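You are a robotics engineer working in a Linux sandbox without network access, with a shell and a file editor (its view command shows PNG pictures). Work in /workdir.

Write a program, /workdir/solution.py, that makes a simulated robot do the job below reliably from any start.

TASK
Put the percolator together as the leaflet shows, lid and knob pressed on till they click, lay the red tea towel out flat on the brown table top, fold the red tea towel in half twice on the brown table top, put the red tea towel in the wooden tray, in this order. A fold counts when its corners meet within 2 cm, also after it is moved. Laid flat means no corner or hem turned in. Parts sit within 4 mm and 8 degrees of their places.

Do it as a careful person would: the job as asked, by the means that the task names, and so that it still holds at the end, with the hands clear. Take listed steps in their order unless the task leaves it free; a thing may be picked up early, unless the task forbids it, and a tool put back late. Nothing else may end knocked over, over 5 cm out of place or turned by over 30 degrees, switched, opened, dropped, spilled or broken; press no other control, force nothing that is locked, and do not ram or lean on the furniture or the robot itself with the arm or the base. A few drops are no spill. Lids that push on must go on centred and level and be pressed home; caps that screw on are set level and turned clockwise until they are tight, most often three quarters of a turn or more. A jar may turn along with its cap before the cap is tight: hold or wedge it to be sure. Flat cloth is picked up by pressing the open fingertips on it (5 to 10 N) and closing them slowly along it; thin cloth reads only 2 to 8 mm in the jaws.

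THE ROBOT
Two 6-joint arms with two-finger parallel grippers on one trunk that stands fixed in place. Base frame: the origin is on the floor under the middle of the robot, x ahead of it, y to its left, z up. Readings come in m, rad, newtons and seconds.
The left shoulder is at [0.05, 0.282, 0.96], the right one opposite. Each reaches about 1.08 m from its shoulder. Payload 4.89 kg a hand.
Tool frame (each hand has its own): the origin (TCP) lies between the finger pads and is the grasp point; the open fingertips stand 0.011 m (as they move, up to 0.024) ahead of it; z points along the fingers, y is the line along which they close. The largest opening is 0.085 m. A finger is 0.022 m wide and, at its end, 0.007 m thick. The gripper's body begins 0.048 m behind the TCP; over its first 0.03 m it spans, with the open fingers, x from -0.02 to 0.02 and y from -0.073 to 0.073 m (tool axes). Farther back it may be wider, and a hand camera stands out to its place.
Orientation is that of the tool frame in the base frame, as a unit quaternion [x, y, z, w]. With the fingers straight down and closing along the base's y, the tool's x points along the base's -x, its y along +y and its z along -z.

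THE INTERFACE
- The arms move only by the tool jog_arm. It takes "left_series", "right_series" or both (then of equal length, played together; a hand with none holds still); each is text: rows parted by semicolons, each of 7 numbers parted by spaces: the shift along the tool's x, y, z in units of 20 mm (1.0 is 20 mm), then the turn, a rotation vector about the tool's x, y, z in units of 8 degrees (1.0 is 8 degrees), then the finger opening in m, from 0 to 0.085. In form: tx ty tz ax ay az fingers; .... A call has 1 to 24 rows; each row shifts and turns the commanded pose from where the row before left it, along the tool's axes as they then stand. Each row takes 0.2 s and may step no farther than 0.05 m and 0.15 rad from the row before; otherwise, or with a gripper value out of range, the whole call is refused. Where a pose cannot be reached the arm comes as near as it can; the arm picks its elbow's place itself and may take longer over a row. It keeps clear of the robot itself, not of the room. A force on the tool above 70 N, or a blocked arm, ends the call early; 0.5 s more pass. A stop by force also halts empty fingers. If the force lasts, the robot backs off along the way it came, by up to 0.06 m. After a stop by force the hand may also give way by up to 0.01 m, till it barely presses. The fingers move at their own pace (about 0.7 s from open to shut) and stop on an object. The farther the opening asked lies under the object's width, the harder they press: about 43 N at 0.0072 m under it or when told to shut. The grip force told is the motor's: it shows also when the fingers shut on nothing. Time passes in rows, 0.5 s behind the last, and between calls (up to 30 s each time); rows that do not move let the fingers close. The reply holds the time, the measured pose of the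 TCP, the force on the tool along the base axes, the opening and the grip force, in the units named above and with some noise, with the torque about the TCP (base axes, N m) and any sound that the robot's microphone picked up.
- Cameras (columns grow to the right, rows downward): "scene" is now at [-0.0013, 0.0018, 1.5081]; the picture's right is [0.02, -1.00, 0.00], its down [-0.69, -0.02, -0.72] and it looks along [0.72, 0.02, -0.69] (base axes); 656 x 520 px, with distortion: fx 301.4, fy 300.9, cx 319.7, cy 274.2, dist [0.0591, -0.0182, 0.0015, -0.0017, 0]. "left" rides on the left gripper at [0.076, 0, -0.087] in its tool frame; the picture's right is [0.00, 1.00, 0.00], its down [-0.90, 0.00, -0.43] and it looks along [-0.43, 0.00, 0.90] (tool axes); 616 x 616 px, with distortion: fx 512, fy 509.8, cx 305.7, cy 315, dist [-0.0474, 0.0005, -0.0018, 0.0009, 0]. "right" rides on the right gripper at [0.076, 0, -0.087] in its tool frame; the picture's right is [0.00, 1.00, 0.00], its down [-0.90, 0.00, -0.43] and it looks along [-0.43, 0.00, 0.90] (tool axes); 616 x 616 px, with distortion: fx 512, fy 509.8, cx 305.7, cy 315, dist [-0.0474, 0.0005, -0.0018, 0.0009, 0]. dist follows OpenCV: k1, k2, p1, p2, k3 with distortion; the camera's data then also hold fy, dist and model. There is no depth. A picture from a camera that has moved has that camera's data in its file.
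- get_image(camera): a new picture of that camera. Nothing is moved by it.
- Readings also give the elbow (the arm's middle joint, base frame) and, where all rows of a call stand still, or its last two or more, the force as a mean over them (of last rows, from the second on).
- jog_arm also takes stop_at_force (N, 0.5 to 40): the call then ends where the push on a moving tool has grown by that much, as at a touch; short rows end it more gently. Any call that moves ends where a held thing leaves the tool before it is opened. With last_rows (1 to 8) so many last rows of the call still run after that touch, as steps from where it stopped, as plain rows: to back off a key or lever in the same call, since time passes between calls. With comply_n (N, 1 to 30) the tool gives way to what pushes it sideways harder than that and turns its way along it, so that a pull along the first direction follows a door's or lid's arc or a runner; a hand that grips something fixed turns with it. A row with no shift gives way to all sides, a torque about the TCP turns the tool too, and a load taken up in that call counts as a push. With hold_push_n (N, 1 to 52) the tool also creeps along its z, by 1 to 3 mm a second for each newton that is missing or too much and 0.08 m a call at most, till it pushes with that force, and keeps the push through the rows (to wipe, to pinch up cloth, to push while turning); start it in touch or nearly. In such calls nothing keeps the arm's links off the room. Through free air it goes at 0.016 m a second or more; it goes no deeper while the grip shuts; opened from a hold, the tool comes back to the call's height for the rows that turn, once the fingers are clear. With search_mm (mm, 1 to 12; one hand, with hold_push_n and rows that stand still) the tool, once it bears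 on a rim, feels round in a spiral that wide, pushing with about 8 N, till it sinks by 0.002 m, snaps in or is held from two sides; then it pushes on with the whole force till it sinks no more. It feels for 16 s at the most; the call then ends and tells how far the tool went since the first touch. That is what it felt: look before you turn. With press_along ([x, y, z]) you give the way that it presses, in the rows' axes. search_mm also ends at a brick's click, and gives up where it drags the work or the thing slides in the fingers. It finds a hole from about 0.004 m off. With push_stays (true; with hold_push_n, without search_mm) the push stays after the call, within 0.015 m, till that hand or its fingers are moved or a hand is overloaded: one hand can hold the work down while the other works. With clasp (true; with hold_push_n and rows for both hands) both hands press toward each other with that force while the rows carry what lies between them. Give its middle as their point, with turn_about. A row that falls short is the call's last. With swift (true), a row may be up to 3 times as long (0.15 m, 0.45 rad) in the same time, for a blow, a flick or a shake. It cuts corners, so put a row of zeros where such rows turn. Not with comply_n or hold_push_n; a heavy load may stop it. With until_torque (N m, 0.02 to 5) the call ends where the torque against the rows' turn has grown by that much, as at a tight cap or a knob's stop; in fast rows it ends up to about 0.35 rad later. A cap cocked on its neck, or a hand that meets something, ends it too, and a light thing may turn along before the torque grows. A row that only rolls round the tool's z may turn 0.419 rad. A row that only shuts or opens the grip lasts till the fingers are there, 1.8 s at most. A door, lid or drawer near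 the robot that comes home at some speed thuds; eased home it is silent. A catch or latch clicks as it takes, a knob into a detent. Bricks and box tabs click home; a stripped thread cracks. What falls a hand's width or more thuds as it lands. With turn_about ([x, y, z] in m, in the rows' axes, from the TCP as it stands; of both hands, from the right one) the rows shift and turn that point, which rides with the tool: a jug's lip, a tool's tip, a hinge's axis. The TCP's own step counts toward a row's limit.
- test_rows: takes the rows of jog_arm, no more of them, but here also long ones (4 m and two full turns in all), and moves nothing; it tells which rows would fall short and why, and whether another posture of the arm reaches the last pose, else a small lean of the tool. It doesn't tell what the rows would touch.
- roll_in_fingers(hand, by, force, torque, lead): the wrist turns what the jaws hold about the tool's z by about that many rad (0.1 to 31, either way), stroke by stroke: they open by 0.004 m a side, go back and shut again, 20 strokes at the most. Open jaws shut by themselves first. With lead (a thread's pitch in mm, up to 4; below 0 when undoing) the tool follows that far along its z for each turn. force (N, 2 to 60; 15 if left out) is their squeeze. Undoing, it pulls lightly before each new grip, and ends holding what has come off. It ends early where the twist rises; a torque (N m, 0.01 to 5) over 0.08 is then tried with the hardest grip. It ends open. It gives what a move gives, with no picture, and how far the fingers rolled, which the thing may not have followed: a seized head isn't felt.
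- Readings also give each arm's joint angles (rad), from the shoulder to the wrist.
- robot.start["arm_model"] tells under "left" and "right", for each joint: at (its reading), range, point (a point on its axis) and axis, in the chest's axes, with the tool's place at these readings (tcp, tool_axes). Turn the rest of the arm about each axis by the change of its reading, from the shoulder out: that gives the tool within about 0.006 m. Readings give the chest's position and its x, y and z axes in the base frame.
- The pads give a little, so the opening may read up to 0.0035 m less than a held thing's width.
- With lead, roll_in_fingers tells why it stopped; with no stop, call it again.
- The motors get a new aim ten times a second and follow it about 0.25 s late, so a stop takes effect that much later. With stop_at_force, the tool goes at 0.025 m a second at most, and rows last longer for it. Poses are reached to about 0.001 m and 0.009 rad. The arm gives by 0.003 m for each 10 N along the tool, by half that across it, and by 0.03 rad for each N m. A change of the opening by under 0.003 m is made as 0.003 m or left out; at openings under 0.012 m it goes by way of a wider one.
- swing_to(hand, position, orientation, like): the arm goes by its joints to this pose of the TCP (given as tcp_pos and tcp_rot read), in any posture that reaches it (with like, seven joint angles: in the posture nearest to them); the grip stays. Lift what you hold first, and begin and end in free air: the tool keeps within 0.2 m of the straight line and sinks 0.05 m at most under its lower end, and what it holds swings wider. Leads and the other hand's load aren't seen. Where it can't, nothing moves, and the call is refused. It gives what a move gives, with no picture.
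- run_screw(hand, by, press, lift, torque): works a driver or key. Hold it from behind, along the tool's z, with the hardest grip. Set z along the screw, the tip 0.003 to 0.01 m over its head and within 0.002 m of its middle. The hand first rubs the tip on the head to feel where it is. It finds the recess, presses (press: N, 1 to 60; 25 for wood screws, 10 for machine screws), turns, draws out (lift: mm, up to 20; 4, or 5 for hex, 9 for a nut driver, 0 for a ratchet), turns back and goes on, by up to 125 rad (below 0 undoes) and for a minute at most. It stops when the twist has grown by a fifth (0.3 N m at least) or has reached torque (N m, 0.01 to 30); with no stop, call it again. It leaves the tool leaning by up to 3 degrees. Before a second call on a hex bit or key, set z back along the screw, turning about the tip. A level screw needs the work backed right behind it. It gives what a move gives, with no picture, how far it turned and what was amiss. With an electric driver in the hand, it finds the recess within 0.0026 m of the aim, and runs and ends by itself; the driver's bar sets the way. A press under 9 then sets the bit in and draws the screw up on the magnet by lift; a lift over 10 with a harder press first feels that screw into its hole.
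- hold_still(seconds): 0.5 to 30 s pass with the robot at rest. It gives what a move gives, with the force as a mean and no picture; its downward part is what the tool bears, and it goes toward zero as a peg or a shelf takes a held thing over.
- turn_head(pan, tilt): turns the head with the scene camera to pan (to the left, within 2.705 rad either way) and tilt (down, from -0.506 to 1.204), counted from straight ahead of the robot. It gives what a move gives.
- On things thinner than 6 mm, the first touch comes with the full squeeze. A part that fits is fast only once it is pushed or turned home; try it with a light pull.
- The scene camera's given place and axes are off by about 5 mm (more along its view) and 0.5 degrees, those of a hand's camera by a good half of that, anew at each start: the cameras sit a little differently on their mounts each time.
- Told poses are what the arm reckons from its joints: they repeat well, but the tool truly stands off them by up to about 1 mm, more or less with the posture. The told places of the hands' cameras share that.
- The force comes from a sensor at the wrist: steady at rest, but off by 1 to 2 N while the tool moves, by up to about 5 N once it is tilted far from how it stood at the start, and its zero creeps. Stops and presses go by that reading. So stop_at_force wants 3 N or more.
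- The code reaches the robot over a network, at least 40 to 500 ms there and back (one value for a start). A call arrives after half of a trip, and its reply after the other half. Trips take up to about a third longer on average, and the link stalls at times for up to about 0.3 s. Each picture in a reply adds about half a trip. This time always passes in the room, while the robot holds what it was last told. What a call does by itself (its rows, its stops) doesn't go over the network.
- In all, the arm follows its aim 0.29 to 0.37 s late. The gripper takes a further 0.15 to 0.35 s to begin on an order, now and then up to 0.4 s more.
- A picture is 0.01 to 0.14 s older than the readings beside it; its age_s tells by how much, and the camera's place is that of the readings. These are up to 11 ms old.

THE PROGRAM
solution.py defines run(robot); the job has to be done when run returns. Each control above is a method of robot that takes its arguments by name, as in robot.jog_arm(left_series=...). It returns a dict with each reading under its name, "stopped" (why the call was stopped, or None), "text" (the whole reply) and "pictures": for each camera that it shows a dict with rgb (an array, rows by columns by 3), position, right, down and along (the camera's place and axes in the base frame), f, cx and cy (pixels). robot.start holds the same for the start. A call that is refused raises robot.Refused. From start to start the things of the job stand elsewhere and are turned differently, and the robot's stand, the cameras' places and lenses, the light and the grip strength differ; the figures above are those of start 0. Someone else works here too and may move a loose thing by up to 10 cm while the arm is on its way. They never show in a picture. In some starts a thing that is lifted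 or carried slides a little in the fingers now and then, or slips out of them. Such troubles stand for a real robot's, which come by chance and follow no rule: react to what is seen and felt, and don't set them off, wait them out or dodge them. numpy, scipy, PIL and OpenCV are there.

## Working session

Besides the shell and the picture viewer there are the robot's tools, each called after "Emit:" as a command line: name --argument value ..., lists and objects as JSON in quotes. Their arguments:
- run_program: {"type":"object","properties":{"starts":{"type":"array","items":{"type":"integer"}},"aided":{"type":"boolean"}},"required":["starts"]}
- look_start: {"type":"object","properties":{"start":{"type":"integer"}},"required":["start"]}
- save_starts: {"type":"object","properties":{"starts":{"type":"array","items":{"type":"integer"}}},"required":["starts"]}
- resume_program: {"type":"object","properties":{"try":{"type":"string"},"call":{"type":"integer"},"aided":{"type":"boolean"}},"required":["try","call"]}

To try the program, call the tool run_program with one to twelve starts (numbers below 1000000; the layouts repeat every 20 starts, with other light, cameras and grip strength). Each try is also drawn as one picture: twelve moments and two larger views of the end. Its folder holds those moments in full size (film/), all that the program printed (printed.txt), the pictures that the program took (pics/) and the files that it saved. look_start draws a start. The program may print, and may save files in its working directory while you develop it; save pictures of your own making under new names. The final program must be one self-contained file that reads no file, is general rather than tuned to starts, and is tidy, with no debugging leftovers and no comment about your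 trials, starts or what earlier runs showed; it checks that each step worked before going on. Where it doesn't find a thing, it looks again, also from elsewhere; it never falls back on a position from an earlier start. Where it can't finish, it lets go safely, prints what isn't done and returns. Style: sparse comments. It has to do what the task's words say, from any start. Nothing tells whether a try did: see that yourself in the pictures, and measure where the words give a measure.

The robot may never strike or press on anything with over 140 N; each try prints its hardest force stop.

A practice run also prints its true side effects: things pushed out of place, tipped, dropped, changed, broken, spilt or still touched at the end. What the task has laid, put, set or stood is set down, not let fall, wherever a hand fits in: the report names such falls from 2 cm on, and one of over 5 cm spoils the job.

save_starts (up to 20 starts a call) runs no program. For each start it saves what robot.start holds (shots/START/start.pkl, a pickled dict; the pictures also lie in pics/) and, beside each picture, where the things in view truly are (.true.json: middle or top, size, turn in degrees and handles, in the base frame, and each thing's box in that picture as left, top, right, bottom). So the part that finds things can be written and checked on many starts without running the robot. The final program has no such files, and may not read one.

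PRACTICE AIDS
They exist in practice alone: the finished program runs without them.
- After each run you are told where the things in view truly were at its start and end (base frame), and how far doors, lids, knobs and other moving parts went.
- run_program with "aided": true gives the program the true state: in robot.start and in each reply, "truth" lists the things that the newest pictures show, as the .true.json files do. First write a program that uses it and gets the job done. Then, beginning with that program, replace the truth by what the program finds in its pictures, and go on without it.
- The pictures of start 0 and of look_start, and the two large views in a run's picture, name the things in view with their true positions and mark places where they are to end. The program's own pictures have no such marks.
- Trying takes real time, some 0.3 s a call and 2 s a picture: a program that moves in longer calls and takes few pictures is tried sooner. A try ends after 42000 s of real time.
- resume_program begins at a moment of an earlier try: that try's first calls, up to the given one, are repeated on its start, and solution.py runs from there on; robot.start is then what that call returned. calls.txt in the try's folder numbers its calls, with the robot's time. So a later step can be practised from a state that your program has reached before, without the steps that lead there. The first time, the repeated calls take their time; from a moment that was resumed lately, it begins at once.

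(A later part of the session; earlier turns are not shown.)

```bash
cd /workdir; cat src/a_geo.py src/b_eye.py src/d_rig.py
```

```text
"""Puts the percolator together, then spreads the tea towel, folds it twice and lays it in the tray."""
from collections import namedtuple

import cv2
import numpy as np
from scipy import ndimage as ndi
from scipy.spatial.transform import Rotation as Rot

TABLE = 0.74
X, Y, UP = np.eye(3)
DOWN = np.diag([-1.0, 1.0, -1.0])
OPEN = 0.085


class Trouble(Exception):
    pass


def norm(v):
    return np.linalg.norm(v, axis=-1)


def unit(v):
    v = np.asarray(v, float)
    return v / (norm(v)[..., None] + 1e-12)


def cross(a, b):
    return a[..., 0] * b[..., 1] - a[..., 1] * b[..., 0]


def left_of(v):
    return np.stack([-v[..., 1], v[..., 0]], -1)


def heading(v):
    return np.degrees(np.arctan2(v[1], v[0]))


def toward(degrees):
    a = np.radians(degrees)
    return np.stack([np.cos(a), np.sin(a)], -1)


def at(xy, height=0.0):
    return np.array([xy[0], xy[1], TABLE + height])


def turn(axis, degrees):
    return Rot.from_rotvec(np.radians(degrees) * unit(axis)).as_matrix()


def tool(yaw=0.0, lean=0.0, roll=0.0):
    """Fingers down, tipped by lean toward the heading yaw, and rolled about their own line."""
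    return turn(UP, yaw) @ turn(Y, -lean) @ turn(UP, roll) @ DOWN


def tip_ahead(width):
    return np.sqrt(0.0575 ** 2 - (width / 2 - 0.0055) ** 2) - 0.033


def tip_drop(R, width):
    """How far the lowest point of the rounded fingertips lies under the TCP."""
    return -R[2, 2] * (tip_ahead(width) - 0.004) + 0.004 + 0.007 * abs(R[2, 0]) + (width / 2 + 0.006) * abs(R[2, 1])


class Chain:
    """An arm's kinematics."""

    def __init__(self, model, chest):
        self.used = [i for i, a in enumerate(model["axis"]) if np.any(a)]
        self.zero, self.range, point, axis = (np.array(model[k], float)[self.used] for k in ("at", "range", "point", "axis"))
        self.point, self.axis = point + chest, unit(axis)
        self.tcp = np.array(model["tcp"]) + chest
        self.axes = Rot.from_matrix(np.array(model["tool_axes"]).T).as_matrix()

    def forward(self, q):
        R, t, points, axes = np.eye(3), np.zeros(3), [], []
        for T, p, a in zip(Rot.from_rotvec(self.axis * (q - self.zero)[:, None]).as_matrix(), self.point, self.axis):
            points.append(R @ p + t)
            axes.append(R @ a)
            t, R = t + R @ (p - T @ p), R @ T
        return R @ self.tcp + t, R @ self.axes, np.array(points), np.array(axes)

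    def solve(self, pos, R, q):
        """Joint angles near q for the pose, or None where it is out of reach or close to a singular posture."""
        for _ in range(25):
            p0, R0, points, axes = self.forward(q)
            miss = np.r_[pos - p0, 0.3 * Rot.from_matrix(R @ R0.T).as_rotvec()]
            J = np.vstack([np.cross(axes, p0 - points).T, 0.3 * axes.T])
            if norm(miss) < 5e-4:
                return q if abs(q[2]) > 0.3 and abs(np.sin(q[4])) > 0.3 else None
            step = np.linalg.solve(J.T @ J + 1e-4 * np.eye(len(q)), J.T @ miss)
            q = np.clip(q + step * min(1, 0.4 / np.abs(step).max()), self.range[:, 0] + 0.06, self.range[:, 1] - 0.06)
        return None


# Cameras

MOUNT_AT = np.array([0.0764, 0.0, -0.0868])
MOUNT = turn(Y, -25.48) @ turn(UP, 90)


def sample(image, uv):
    flat = uv.reshape(-1, 2).astype(np.float32)
    grid = np.pad(flat, ((0, -len(flat) % 512), (0, 0))).reshape(-1, 512, 2)
    out = cv2.remap(image, grid, None, cv2.INTER_LINEAR, borderMode=cv2.BORDER_REPLICATE)
    return out.reshape(-1, *image.shape[2:])[:len(flat)].reshape(*uv.shape[:-1], *image.shape[2:])


class View:
    def __init__(self, picture):
        self.rgb = np.ascontiguousarray(picture["rgb"])
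        self.pos = np.array(picture["position"], float)
        self.R = Rot.from_matrix(np.array([picture[k] for k in ("right", "down", "along")], float).T).as_matrix()
        self.K = np.array([[picture["f"], 0, picture["cx"]], [0, picture.get("fy", picture["f"]), picture["cy"]], [0, 0, 1.0]])
        self.dist = np.array(picture.get("dist", np.zeros(5)), float)
        self.tone = cv2.GaussianBlur(np.sqrt(self.rgb.astype(np.float32) + 4), (0, 0), 0.8)
        self.mask = np.pad(np.full(np.subtract(self.rgb.shape[:2], 6), 255, np.uint8), 3)

    def project(self, points):
        c = (np.asarray(points, float) - self.pos) @ self.R
        x, y = (np.clip(c[..., i] / np.maximum(c[..., 2], 1e-3), -1.7, 1.7) for i in (0, 1))
        k1, k2, p1, p2, k3 = self.dist
        r = x * x + y * y
        near = np.minimum(r, 2.5)
        gain = 1 + near * (k1 + near * (k2 + near * k3))
        u, v = x * gain + 2 * p1 * x * y + p2 * (r + 2 * x * x), y * gain + p1 * (r + 2 * y * y) + 2 * p2 * x * y
        return np.stack([self.K[0, 0] * u + self.K[0, 2], self.K[1, 1] * v + self.K[1, 2]], -1)

    def sees(self, uv):
        return sample(self.mask, uv) > 200

    def hide(self, points, margin=0):
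        hull = cv2.convexHull(self.project(points).round().astype(np.int32))
        cv2.fillConvexPoly(self.mask, hull, 0)
        if margin:
            cv2.polylines(self.mask, [hull], True, 0, 2 * margin)

    def normals(self, points, tangents):
        uv = self.project(points)
        return uv, -left_of(unit(self.project(points + 1e-4 * tangents) - uv))

    def steps(self, uv, normals, polarity, span=0.7):
        d = sample(self.tone, uv + normals * span) - sample(self.tone, uv - normals * span)
        return np.where(polarity == 0, np.sqrt((d * d).mean(-1)), np.maximum(0, polarity * d.mean(-1)))


def fit_edges(view, model, guess, spread, reaches=(5, 3, 1.5, 1.5)):
    """Moves a model's edges (points, tangents, polarities) onto the picture's; gives its parameters and the share found."""
    x, spread, share = np.array(guess, float), np.array(spread, float), 0.0
    for reach in reaches:
        points, tangents, polarity = model(x)
        uv, n = view.normals(points, tangents)
        off = np.arange(-reach - 0.5, reach + 0.51, 0.5)
        s = view.steps(uv[:, None] + off[:, None] * n[:, None], n[:, None], polarity[:, None])
        peak = (s[:, 1:-1] >= s[:, :-2]) & (s[:, 1:-1] > s[:, 2:])
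        i, k = np.arange(len(s)), (peak * s[:, 1:-1] * np.exp(-0.5 * (off[1:-1] / reach) ** 2)).argmax(1) + 1
        before, top, after = s[i, k - 1], s[i, k], s[i, k + 1]
        seen = view.sees(uv)
        good = seen & peak[i, k - 1] & (top > 0.2)
        if good.sum() < 8:
            return x, 0.0
        aim = uv + (off[k] + 0.25 * good * (before - after) / np.minimum(before - 2 * top + after, -1e-6))[:, None] * n

        def miss(y):
            return ((view.project(model(y)[0]) - aim) * n).sum(1)

        J = np.stack([(miss(x + e * 1e-3) - miss(x)) * 1e3 for e in np.diag(spread)], 1)
        for _ in range(6):
            r = miss(x)
            w = good * np.minimum(top, 0.8) / (1 + (r / (0.35 * reach)) ** 2) ** 2
            x = x - spread * np.linalg.solve(J.T @ (J * w[:, None]) + np.eye(len(x)), J.T @ (w * r) + (x - guess) / spread)
        share = (good & (np.abs(miss(x)) < 1.0)).sum() / max(seen.sum(), 0.4 * len(seen))
    return x, share


def pad_edges():
    """The edges of the open finger pads, in the tool frame."""
    face, joint, back, near, far, tip, heel, nose = 0.0425, 0.04397, 0.04909, 0.011, -0.01086, 0.01093, -0.0265, 0.00913
    lines = [((near, joint, -0.0245), (near, joint, 0.004), -1, 16), ((near, back, 0.004), (near, back, -0.0245), 0, 16),
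             ((far, face, -0.0245), (far, face, 0.004), 1, 16), ((-0.005, face, tip), (0.005, face, tip), 1, 8),
             ((near, 0.048, heel), (near, 0.045, heel), -1, 8), ((0.01, 0.0435, nose), (0.01, 0.048, nose), 0, 8)]
    rows = [(*(p * [1, side, 1]), *(unit(np.subtract(b, a)) * [1, side, 1]), polarity * side)
            for side in (1, -1) for a, b, polarity, count in lines for p in np.linspace(a, b, count)]
    return np.array(rows)[:, :3], np.array(rows)[:, 3:6], np.array(rows)[:, 6]


def camera_seat(picture):
    """Where the hand's camera truly sits on the tool, from where it sees the open pads; None if they don't show well."""
    view = View(picture)
    view.pos, view.R = MOUNT_AT, MOUNT
    points, tangents, polarity = pad_edges()
    grid = np.arange(-0.0108, 0.011, 0.0006)
    shifts = np.stack(np.meshgrid(grid, grid, grid[::2]), -1).reshape(-1, 3)
    _, n = view.normals(points, tangents)
    score = np.minimum(view.steps(view.project(points[::3] + shifts[:, None]), n[::3], polarity[::3], 2.0), 1.2).mean(1)
    x, share = fit_edges(view, lambda y: (Rot.from_rotvec(y[3:]).apply(points) + y[:3], tangents, polarity),
                         np.r_[shifts[score.argmax()], 0, -0.0032, 0], [0.01] * 3 + [0.005] * 3)
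    back = turn(Y, -0.18) @ Rot.from_rotvec(-x[3:]).as_matrix()
    return (back @ (MOUNT_AT - x[:3]), back @ MOUNT) if share > 0.75 else None


def box(xs, ys, zs):
    return np.array([(x, y, z) for x in xs for y in ys for z in zs])


def hand_view(picture, seat, width):
    view = View(picture)
    view.tool_R = view.R @ MOUNT.T
    view.tool_pos = view.pos - view.tool_R @ MOUNT_AT
    view.pos, view.R = view.tool_pos + view.tool_R @ seat[0], view.tool_R @ seat[1]
    y, tip = width / 2, tip_ahead(width)
    pad = box((-0.011, 0.011), (y, y + 0.0066), (tip - 0.002, tip - 0.038))
    link = np.vstack([box((-0.007, 0.007), (y + 0.006, y + 0.013), [tip - 0.007]),
                      box((-0.013, 0.013), (y + 0.002, y + 0.016), (tip - 0.036, tip - 0.07))])
    knuckle = np.vstack([box((-0.014, 0.014), (y + 0.01, y + 0.033), [tip - 0.045]), box((-0.014, 0.014), (y + 0.01, 0.07), [-0.058])])
    for side in (1, -1):
        for piece in (pad, link, knuckle):
            view.hide(view.tool_pos + (piece * [1, side, 1]) @ view.tool_R.T, 4)
    return view


def chroma(rgb, blur=1.0):
    x = np.log(cv2.GaussianBlur(rgb.astype(np.float32), (0, 0), blur) + 4)
    return x[..., 0] - x[..., 1], x[..., 1] - x[..., 2], x.mean(2)


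# Moving the robot

class Rig:
    def __init__(self, robot):
        self.robot, self.reply, self.snaps = robot, robot.start, 0
        self.left, self.right = Hand(self, "left"), Hand(self, "right")

    def play(self, paths, **options):
        """Sends rows of (place, axes, opening) for one hand or both; True if nothing stopped them."""
        last = {hand: (hand.pos, hand.R) for hand in paths}
        count = len(next(iter(paths.values())))
        size = int(np.ceil(count / np.ceil(count / 24)))
        for first in range(0, count, size):
            series = {}
            for hand, path in paths.items():
                rows = []
                for pos, R, hand.asked in path[first:first + size]:
                    pos0, R0 = last[hand]
                    spin = Rot.from_matrix(R0.T @ R).as_rotvec(degrees=True)
                    rows.append(" ".join("%.5f" % v for v in (*(R0.T @ (pos - pos0) / 0.02), *(spin / 8), hand.asked)))
                    last[hand] = pos, R
                series[hand.name + "_series"] = "; ".join(rows)
            self.reply = self.robot.jog_arm(**series, **options)
            self.snaps += "snap" in self.reply["text"]
            if self.reply["stopped"]:
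                return False
        return True

    def glide(self, routes, speed=0.22, ease=0.4, **options):
        """Leads the hands together through their waypoints (place, axes, opening); what is None or left out stays."""
        knots = {}
        for hand, route in routes.items():
            knots[hand] = [(hand.pos, hand.R, hand.asked)]
            for stop in route:
                knots[hand].append(tuple(old if new is None else new for old, new in zip(knots[hand][-1], (*stop, None, None))))
        legs = np.max([[max(norm(b[0] - a[0]) / speed, Rot.from_matrix(a[1].T @ b[1]).magnitude() / 0.68, 1e-3)
                        for a, b in zip(k, k[1:])] for k in knots.values()], 0)
        count = int(np.ceil((legs.sum() + ease) / 0.2))
        pace = np.minimum(1, np.minimum(np.arange(count) + 0.5, count - 0.5 - np.arange(count)) * 0.2 / max(ease, 1e-3))
        pace = pace if pace.sum() * 0.2 >= legs.sum() else np.ones(count)
        along = np.interp(np.cumsum(pace) / pace.sum() * legs.sum(), np.r_[0, np.cumsum(legs)], np.arange(len(legs) + 1))
        paths = {hand: [] for hand in routes}
        for hand, k in knots.items():
            for s in along:
                i = min(int(s), len(legs) - 1)
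                (p0, R0, _), (p1, R1, width) = k[i], k[i + 1]
                spin = Rot.from_rotvec(Rot.from_matrix(R0.T @ R1).as_rotvec() * (s - i)).as_matrix()
                paths[hand].append((p0 + (p1 - p0) * (s - i), R0 @ spin, width))
        return self.play(paths, **options)

    def wait(self, seconds=0.5):
        self.reply = self.robot.hold_still(seconds=seconds)

    def scene(self):
        return View(self.robot.get_image(camera="scene")["pictures"]["scene"])


class Hand:
    def __init__(self, rig, name):
        self.rig, self.name, self.asked = rig, name, OPEN
        self.side = 1 if name == "left" else -1
        self.chain = Chain(rig.reply["arm_model"][name], np.array(rig.reply["chest position"]))
        self.seat = camera_seat(rig.reply["pictures"][name])

    def reading(self, key):
        return np.array(self.rig.reply[self.name + "_" + key], float)

    pos = property(lambda self: self.reading("tcp_pos"))
    R = property(lambda self: Rot.from_quat(self.reading("tcp_rot")).as_matrix())
    width = property(lambda self: float(self.reading("width")))
    force = property(lambda self: self.reading("contact_force"))

    def look(self):
        picture = self.rig.robot.get_image(camera=self.name)["pictures"][self.name]
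        if self.seat is None and self.width > OPEN - 0.001:
            self.seat = camera_seat(picture)
        return hand_view(picture, self.seat or (MOUNT_AT, MOUNT), self.width)

    def bearing(self, xy):
        return heading(np.asarray(xy[:2]) - self.chain.point[0, :2])

    def reaches(self, *poses):
        q = self.reading("joint angles")[self.chain.used]
        for pos, R in poses:
            q = self.chain.solve(pos, R, q)
            if q is None:
                return False
        return True

    def leaning(self, pos, R):
        """The pose, with the fingers tipped away from the shoulder as far as the reach asks."""
        axis = np.r_[-left_of(toward(self.bearing(pos))), 0]
        tipped = [turn(axis, lean) @ R for lean in range(0, 50, 8)]
        return pos, next((T for T in tipped if self.reaches((pos, T))), tipped[-1])

    def move(self, *route, **options):
        return self.rig.glide({self: route}, **options)

    def shift(self, by, **options):
        return self.move((self.pos + by,), **options)

    def settle(self, pos, R):
        self.move((pos, R), speed=0.12)
        if norm(self.pos - pos) > 0.0012:
            self.move((pos, R), speed=0.12, ease=0.2)

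    def feel(self, pos, speed=0.025, force=4):
        """Goes straight toward pos; True if it got there without a touch."""
        return self.move((pos,), speed=speed, ease=0, stop_at_force=force)

    def bear(self, force):
        """Rises or sinks a little, till the wrist reads this upward force; True if it does."""
        for _ in range(3):
            extra = self.force[2] - force
            if abs(extra) < 1.2:
                break
            self.shift(UP * 0.00055 * extra, speed=0.03, ease=0.2)
        return abs(self.force[2] - force) < 1.5

    def grip(self, width):
        self.rig.play({self: [(self.pos, self.R, width)]})
        return self.width
```

```bash
cd /workdir; cat src/c_parts.py src/e_pot.py
```

```text
# The percolator's parts as the cameras see them

# rings: (radius, height, polarity, whole); walls: (radius, height) at both ends; paint: (radius, height) of a plain ring
Shape = namedtuple("Shape", "name colour radius top rings walls paint")
POT = Shape("pot", "blue", 0.05, 0.125, [(0.043, 0.125, 0, True), (0.0398, 0.125, -1, True), (0.05, 0.0, 0, False)],
            [(0.0497, 0.005, 0.0433, 0.12)], (0.036, 0.118))
STEM = Shape("pump stem", "grey", 0.025, 0.116, [(0.025, 0.0035, 1, True), (0.01, 0.061, 0, True), (0.0038, 0.1152, 0, True)],
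             [(0.004, 0.072, 0.004, 0.112)], (0.017, 0.004))
BASKET = Shape("basket", "grey", 0.029, 0.038, [(0.029, 0.038, 1, True), (0.0263, 0.038, -1, True), (0.007, 0.037, 1, True),
                                                (0.0044, 0.037, -1, True), (0.029, 0.0, 0, False)], [], (0.02, 0.03))
DISC = Shape("spreader disc", "grey", 0.03, 0.014, [(0.0297, 0.0033, 1, True), (0.008, 0.014, 0, True), (0.0044, 0.014, -1, True)],
             [], (0.026, 0.003))
LID = Shape("lid", "blue", 0.045, 0.029, [(0.0445, 0.0094, 0, True), (0.009, 0.029, 0, True)], [], (0.033, 0.013))
KNOB = Shape("knob", "green", 0.015, 0.026, [(0.015, 0.023, 1, True), (0.015, 0.0, 0, False)], [(0.015, 0.003, 0.015, 0.02)],
             (0.008, 0.024))
PARTS = [STEM, BASKET, DISC, LID, KNOB]
Pose = namedtuple("Pose", "foot axis share")


def edges_of(shape, foot, axis, eye, density=1.0):
    """The edges of a round thing that show from the eye; foot may be an array of places."""
    foot = np.asarray(foot, float)[..., None, :]
    u = unit(eye - foot - ((eye - foot) @ axis)[..., None] * axis)
    v = np.cross(axis, u)
    points, tangents, polarity = [], [], []
    for radius, height, sign, whole in shape.rings:
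        count = int(density * (12 + 1100 * radius))
        a = (np.linspace(0, 2 * np.pi, count, endpoint=False) if whole else np.linspace(-1.1, 1.1, count // 2))[:, None]
        points.append(foot + height * axis + radius * (np.cos(a) * u + np.sin(a) * v))
        tangents.append(np.cos(a) * v - np.sin(a) * u)
        polarity += [sign] * len(a)
    for r0, h0, r1, h1 in shape.walls:
        t = np.linspace(0, 1, int(8 * density))[:, None]
        radius, height = r0 + (r1 - r0) * t, h0 + (h1 - h0) * t
        slant = np.clip((r0 + (r1 - r0) / (h1 - h0) * ((eye - foot) @ axis - h0)) / ((eye - foot) * u).sum(-1), -0.9, 0.9)[..., None]
        for side in (1, -1):
            points.append(foot + height * axis + radius * (slant * u + side * np.sqrt(1 - slant ** 2) * v))
            tangents.append(np.broadcast_to(axis, points[-1].shape))
            polarity += [0] * len(t)
    return np.concatenate(points, -2), np.concatenate(tangents, -2), np.array(polarity)


def fit_shape(view, shape, foot, axis=UP, shift=0.004, lift=0.0006, tilt=1e-4, reaches=(5, 3, 1.5, 1.5)):
    top = foot + shape.top * axis

    def pose(x):
        leaning = Rot.from_rotvec([x[3], x[4], 0]).apply(axis)
        return top + x[:3] - shape.top * leaning, leaning

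    x, share = fit_edges(view, lambda y: edges_of(shape, *pose(y), view.pos), np.zeros(5), [shift, shift, lift, tilt, tilt], reaches)
    return Pose(*pose(x), share)


def edge_scores(view, shape, feet, axis=UP, span=1.5):
    points, tangents, polarity = edges_of(shape, feet, axis, view.pos, 0.5)
    uv, n = view.normals(points, tangents)
    seen = view.sees(uv)
    return (np.minimum(view.steps(uv, n, polarity, span), 1.0) * seen).sum(-1) / np.maximum(seen.sum(-1), 0.6 * seen.shape[-1])


def painted(view, colour):
    red, yellow, _ = chroma(view.rgb, 1.5)
    if colour == "blue":
        return (red + yellow < -0.25).astype(np.float32)
    pale = (np.abs(yellow) < 0.22) & (red > -0.3)
    return (pale & (red < (0.04 if colour == "green" else 0.22))).astype(np.float32)


def best_fit(view, shape, feet, gap, tries=3, span=1.5, axis=UP, **freedom):
    """Fits the shape from the most promising of these places."""
    best = Pose(np.zeros(3), UP, 0.0)
    scores = edge_scores(view, shape, feet, axis, span) if len(feet) else np.zeros(1)
    for _ in range(tries):
        if scores.max() < 0.2:
            break
        foot = feet[scores.argmax()]
        best = max(best, fit_shape(view, shape, foot, axis, **freedom), key=lambda p: p.share)
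        scores = scores * (norm(feet - foot) > gap)
    return best


def grid(xs, ys, zs, step):
    return np.stack(np.meshgrid(*(np.arange(lo, hi + 1e-6, step) for lo, hi in (xs, ys, zs))), -1).reshape(-1, 3)


def find_on_table(view, shape, xs, ys, height=0.0):
    step = np.clip(0.006 * (view.pos[2] - TABLE - height - shape.top), 0.001, 0.0025)
    feet = grid(xs, ys, [TABLE + height] * 2, step)
    uv = view.project(feet[:, None] + np.c_[shape.paint[0] * toward(np.arange(0, 360, 45)), np.full(8, shape.paint[1])])
    seen = view.sees(uv)
    feet = feet[(sample(painted(view, shape.colour), uv) * seen).sum(1) > np.maximum(0.7 * seen.sum(1), 2.5)]
    return best_fit(view, shape, feet, 0.005, 5)


# Putting the percolator together

# grip: the width held; opening: the jaws before and after; tips: the fingertips' height over the part's foot;
# entry, seat: the height of its foot over the table where it meets its place and where it is home
Job = namedtuple("Job", "shape grip opening tips entry seat clicks")
JOBS = [Job(STEM, 0.008, 0.03, 0.092, 0.012, 0.004, False), Job(BASKET, 0.014, 0.026, 0.0292, 0.120, 0.065, False),
        Job(DISC, 0.016, 0.034, 0.005, 0.120, 0.103, False), Job(LID, 0.018, 0.038, 0.0195, 0.125, 0.1186, True),
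        Job(KNOB, 0.03, 0.048, 0.010, 0.1476, 0.137, True)]
LID_SEAT = JOBS[3].seat


def hand_balls(width):
    """The hand as balls (x, y, z, radius) in the tool frame."""
    y, tip = width / 2, tip_ahead(width)
    half = [(x, y + 0.004, z, 0.006) for x in (-0.006, 0.006) for z in (tip - 0.006, tip - 0.018)]
    half += [(0, y + 0.006, tip - 0.035, 0.014), (0, y + 0.018, tip - 0.052, 0.018), (0, 0.053, -0.065, 0.02), (0, 0.02, -0.068, 0.022)]
    middle = [(0, 0, -0.11, 0.045), (0, 0, -0.16, 0.045), (0.045, 0, -0.1, 0.02), (0.08, 0.012, -0.095, 0.022), (0.08, -0.012, -0.095, 0.022)]
    return np.array(half + [(x, -y, z, r) for x, y, z, r in half] + middle)


def clearance(pos, R, width, posts):
    """The least gap between the hand and upright posts (x, y, radius, height)."""
    balls, posts = hand_balls(width), np.array(posts)
    centres = (pos + balls[:, :3] @ R.T)[:, None]
    beside, above = norm(centres[..., :2] - posts[:, :2]) - posts[:, 2], centres[..., 2] - TABLE - posts[:, 3]
    return (np.hypot(np.maximum(beside, 0), np.maximum(above, 0)) - balls[:, 3:]).min()


def spout_heading(view, foot):
    red, yellow, light = chroma(view.rgb)
    dark = ((light < np.median(light) - 0.3) & (np.abs(red) < 0.2) & (np.abs(yellow) < 0.2)).astype(np.float32)
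    body = View.__new__(View)
    body.__dict__.update(view.__dict__, mask=view.mask.copy())
    body.hide(np.array([foot + [*(r * toward(a)), h] for a in range(0, 360, 15) for r, h in ((0.05, 0), (0.043, 0.125))]), 2)
    angles = np.arange(0, 360, 2)
    score = 0
    for image, outline in ((painted(view, "blue"), [(0.062, 0.078), (0.068, 0.088), (0.074, 0.1), (0.078, 0.11)]),
                           (dark, [(-0.058, 0.11), (-0.07, 0.11), (-0.078, 0.1), (-0.078, 0.08), (-0.078, 0.06), (-0.068, 0.04)])):
        uv = view.project(np.stack([foot + np.c_[r * toward(angles), np.full(len(angles), h)] for r, h in outline], 1))
        score = score + ((sample(image, uv) - 0.3) * body.sees(uv)).mean(1)
    return angles[ndi.gaussian_filter1d(score, 2, mode="wrap").argmax()]


def right_edge(view):
    """Where the table ends on the right: the wood's grain runs along y, so the first sharp change along y is its edge."""
    ys = np.arange(-0.36, -0.66, -0.002)
    uv = view.project(np.stack([*np.meshgrid(np.arange(0.66, 0.92, 0.004), ys), np.full((len(ys), 65), TABLE)], -1))
    tone, seen = sample(view.tone, uv), view.sees(uv)
    both = seen[3:] & seen[:-3]
    share = (both & (norm(tone[3:] - tone[:-3]) > 0.5)).sum(1) / np.maximum(both.sum(1), 15)
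    ends = np.flatnonzero((share > 0.7) | (both.sum(1) < 15))
    return ys[ends[0] if len(ends) else -1]


class Assembly:
    def __init__(self, rig):
        self.rig, self.hand = rig, rig.right
        self.places, self.spout, self.stem_off, self.done = {}, 0.0, np.zeros(3), []

    def pot_posts(self):
        pot = self.places[POT.name][:2]
        return [(*pot, 0.05, 0.135), (*pot, 0.016, 0.165 if KNOB in self.done else 0.135)] + [
            (*(pot + r * toward(self.spout)), 0.014, 0.122) for r in (-0.078, -0.06, 0.06, 0.078)]

    def posts(self, without):
        return self.pot_posts() + [(*self.places[s.name][:2], s.radius, s.top) for s in PARTS if s is not without and s not in self.done]

    def travel(self, pos, R, width=None, height=0.2):
        hand = self.hand
        z = max(TABLE + height, min(hand.pos[2], pos[2]))
        return hand.move((np.r_[hand.pos[:2], max(z, hand.pos[2])],), (np.r_[pos[:2], max(z, pos[2])], R, width), (pos,))

    def locate(self, view, shape, span=None):
        """Finds a thing on the table, anywhere or within span of its last place, and notes where it stands."""
        xs, ys = ((0.62, 1.05), (-0.6, 0.3)) if span is None else self.places[shape.name][:2, None] + [-span, span]
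        lidded = shape is POT and LID in self.done
        found = find_on_table(view, LID if lidded else shape, xs, ys, LID_SEAT * lidded)
        log("locate", shape.name, span, found.foot, round(found.share, 2))
        if found.share < (0.64 if span is None else 0.58):
            return None
        self.places[shape.name] = at(found.foot)
        if shape is POT and span is None:
            self.spout = spout_heading(view, at(found.foot))
        return found.foot - UP * LID_SEAT * lidded

    def survey(self, wanted):
        """Looks over the table from one place after another; gives the wanted things that it doesn't find."""
        missing = list(wanted)
        spots = [(0.7, -0.3, 0), (0.83, -0.3, 10), (0.82, -0.05, 10), (0.7, -0.04, 0), (0.7, 0.14, 0), (0.7, -0.46, 0),
                 (0.84, -0.46, 10), (0.76, -0.18, 5)]
        if wanted[0].name in self.places:
            x, y = self.places[wanted[0].name][:2]
            spots.insert(0, (np.clip(x - 0.03, 0.68, 0.84), y, 3))
        for x, y, lean in spots:
            self.travel(at((x, y), 0.31), tool(0, lean), OPEN if self.hand.asked > 0 else None)
            view = self.hand.look()
            missing = [shape for shape in missing if self.locate(view, shape) is None]
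            if not missing:
                break
        return missing

    def find(self, *wanted):
        missing = self.survey(wanted)
        if missing:
            raise Trouble("the %s was not found standing on the table" % missing[0].name)

    def held_at(self, job, foot, R):
        return foot + UP * (job.tips + tip_drop(R, job.grip))

    def plan(self, job):
        """The tool's axes for taking the part and for setting it in the pot."""
        hand, foot, pot = self.hand, self.places[job.shape.name], self.places[POT.name]
        options = []
        for lean in (10, 18, 26, 34):
            for swing in (0, 20, -20, 40, -40, 60, -60, 80, -80, 100, -100):
                R = tool(hand.bearing(foot) + swing, lean)
                gap = min(clearance(self.held_at(job, foot, R) + UP * h, R, job.opening, self.posts(job.shape)) for h in (0, 0.03, 0.06))
                options.append((lean / 10 + abs(swing) / 50 + 400 * max(0, 0.015 - gap), lean, R))
        for _, lean, R in sorted(options, key=lambda o: o[0]):
            over = tool(hand.bearing(pot), lean)
            if hand.reaches((self.held_at(job, foot, R), R), (self.held_at(job, foot + UP * 0.17, R), R),
                            (self.held_at(job, pot + UP * (max(job.entry, 0.125) + 0.05), over), over)):
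                return R, over
        raise Trouble("the %s is out of reach" % job.shape.name)

    def take(self, job):
        """Grips the part; gives the axes to carry it with and its pose in the tool, or None."""
        hand, shape = self.hand, job.shape
        R, over = self.plan(job)
        self.travel(at(self.places[shape.name], shape.top + 0.045), R, job.opening)
        foot = self.locate(hand.look(), shape, 0.02)
        if foot is None:
            return None
        grasp = self.held_at(job, foot, R)
        hand.settle(np.r_[grasp[:2], TABLE + shape.top + 0.004 + tip_drop(R, job.opening)], R)
        hand.feel(grasp)
        log("down", (hand.pos - grasp) * 1000, hand.force)
        if norm(hand.pos - grasp) < 0.003 and abs(hand.grip(0) - job.grip) < 0.005:
            return over, Pose(hand.R.T @ (foot - hand.pos), hand.R.T @ UP, 1.0)
        hand.grip(job.opening)
        return None

    def in_hand(self, view, shape, held):
        """The part's pose in the tool as the picture shows it, for it may have slid."""
        plain = shape._replace(rings=[(r, h, 0, whole) for r, h, _, whole in shape.rings])
        best = held._replace(share=0.5)
        for slant in (0, 5, -5, 11, -11):
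            T = turn(Y, slant)
            feet = view.tool_pos + (T @ held.foot + grid((-0.006, 0.006), (0, 0), (-0.003, 0.009), 0.001)) @ view.tool_R.T
            found = best_fit(view, plain, feet, 0.002, axis=view.tool_R @ T @ held.axis, shift=0.002, lift=0.002, tilt=0.04)
            if found.share > best.share:
                best = Pose(view.tool_R.T @ (found.foot - view.tool_pos), view.tool_R.T @ found.axis, found.share)
            if best.share > 0.62:
                break
        log("held", (best.foot - held.foot) * 1000, np.degrees(best.axis - held.axis), round(best.share, 2))
        return best

    def press(self, push):
        hand = self.hand
        self.rig.play({hand: [(hand.pos, hand.R, 0)] * 5}, hold_push_n=push, press_along=list(-hand.R[2]))
        log("press", push, hand.pos, hand.force, hand.width)

    def insert(self, job, R, held):
        """Brings the held part to its seat; False if it left the fingers on the way."""
        hand, shape = self.hand, job.shape
        for nudge in (0 * X, 0 * X, X, -X, Y, -Y):
            for _ in range(3):
                over = self.places[POT.name] + UP * (max(job.entry, 0.125) + 0.045) - R @ held.foot
                self.travel(over, R, height=over[2] - TABLE)
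                if abs(hand.width - job.grip) > 0.005:
                    return False
                view = hand.look()
                held = self.in_hand(view, shape, held)
                view.hide(edges_of(shape, view.tool_pos + view.tool_R @ held.foot, view.tool_R @ held.axis, view.pos)[0], 3)
                pot = self.locate(view, POT, 0.012)
                if pot is not None:
                    break
                self.find(POT)
            else:
                raise Trouble("the pot was not found")
            upright = Rot.align_vectors([UP], [R @ held.axis])[0].as_matrix() @ R
            base = pot + 0.002 * nudge + self.stem_off * (shape in (BASKET, DISC)) - upright @ held.foot
            hand.settle(base + UP * (job.entry + 0.005), upright)
            rest, snaps = hand.force[2], self.rig.snaps
            if hand.feel(base + UP * max(job.entry - 0.006, job.seat - 0.004), 0.01) and job.entry - job.seat > 0.003:
                hand.feel(base + UP * (job.seat - 0.005), 0.02)
            log("in", (hand.pos - base) * 1000, hand.force)
            if abs(hand.width - job.grip) > 0.005:
                return False
            if job.clicks:
                self.press(20)
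            if self.rig.snaps > snaps or hand.pos[2] - base[2] < job.seat + (0.004 if job.clicks else 0.008):
                for push in (35, 46) * job.clicks:
                    if self.rig.snaps == snaps:
                        self.press(push)
                hand.bear(rest + 1)
                hand.grip(job.grip + 0.008)
                hand.move((at(hand.pos, max(0.125, job.seat + shape.top) + 0.06),))
                if job.clicks and self.rig.snaps == snaps:
                    self.push_home(job)
                return True
            hand.bear(rest)
        raise Trouble("the %s would not go into its place" % shape.name)

    def push_home(self, job):
        """Presses on the part's top with the shut fingers."""
        hand, pot = self.hand, self.places[POT.name]
        R = tool(hand.bearing(pot), 10)
        top = at(pot, job.seat + job.shape.top + tip_drop(R, 0)) - R[:, 2] * [1, 1, 0] * tip_ahead(0)
        hand.move((top + UP * 0.015, R, 0))
        rest = hand.force[2]
        hand.feel(top - UP * 0.005)
        self.press(52)
        hand.bear(rest)
        hand.move((hand.pos + UP * 0.04, None, job.opening))

    def seated(self, job):
        """Looks whether the part sits in its place."""
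        view, shape = self.hand.look(), job.shape
        pot = self.places[POT.name]
        if not job.clicks:
            pot = fit_shape(view, POT, pot, lift=0.002).foot
        found = best_fit(view, shape, grid(*(pot[:2, None] + [-0.005, 0.005]), [pot[2] + job.seat] * 2, 0.0007), 0.002, lift=0.001)
        off = (found.foot - pot) * [1, 1, 0]
        log("seated", (found.foot - pot) * 1000, round(found.share, 2), TRUTH(shape))
        if shape in (STEM, BASKET) and found.share > 0.45:
            self.stem_off = off
        return found.share > (0.35 if shape is STEM else 0.5) and norm(off) < 0.005

    def fit(self, job):
        for _ in range(5):
            taken = self.take(job)
            if taken and self.insert(job, *taken):
                if self.seated(job) or self.survey([job.shape]):
                    return
            else:
                self.hand.move((at(self.hand.pos, 0.22), None, job.opening))
                self.find(job.shape, POT)
        raise Trouble("the %s is not in its place" % job.shape.name)

    def run(self):
        self.find(POT, *PARTS)
        for job in JOBS:
            log("==", job.shape.name)
            self.fit(job)
            self.done.append(job.shape)

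    def slide(self, goal):
        """Leads the finished percolator over the table by its knob, with a light pull that also tries the knob and the lid."""
        hand, job = self.hand, JOBS[-1]
        for _ in range(4):
            pot = self.places[POT.name]
            R = next((R for R in (tool(hand.bearing(pot), lean) for lean in (10, 18, 26))
                      if hand.reaches((at(pot, 0.24), R), (at(goal, 0.24), R))), tool(hand.bearing(pot), 34))
            self.travel(at(pot, 0.215), R, job.opening, 0.215)
            pot = self.locate(hand.look(), POT, 0.02)
            if pot is None:
                self.find(POT)
                continue
            grasp = self.held_at(job, pot + UP * job.seat, R)
            hand.settle(grasp + UP * 0.022, R)
            hand.feel(grasp)
            rest = hand.force[2]
            fast = abs(hand.grip(0) - job.grip) < 0.005 and hand.bear(rest - 2.5)
            log("pull", fast, hand.force, (hand.pos - grasp) * 1000)
            if fast:
                hand.shift(at(goal) - at(pot), speed=0.07)
                self.places[POT.name] = at(pot + hand.pos - grasp)
                log("slid", hand.force, (hand.pos - grasp) * 1000)
            else:
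                hand.feel(grasp - UP * 0.003)
            hand.bear(rest + 1)
            hand.grip(job.opening)
            hand.move((at(hand.pos, 0.215),))
            if not fast:
                self.push_home(job)
            elif self.locate(hand.look(), POT, 0.01) is not None and self.seated(job) and norm(self.places[POT.name] - at(goal)) < 0.015:
                return
        raise Trouble("the percolator's lid and knob don't hold")

    def make_room(self):
        """Sets the percolator aside; gives the place where it stood."""
        home = self.places[POT.name]
        self.travel(at((0.74, -0.46), 0.31), tool(), OPEN)
        edge = right_edge(self.hand.look())
        log("edge", edge)
        self.slide((min(home[0], 0.85), min(home[1], max(edge + 0.075, -0.46))))
        return home
```

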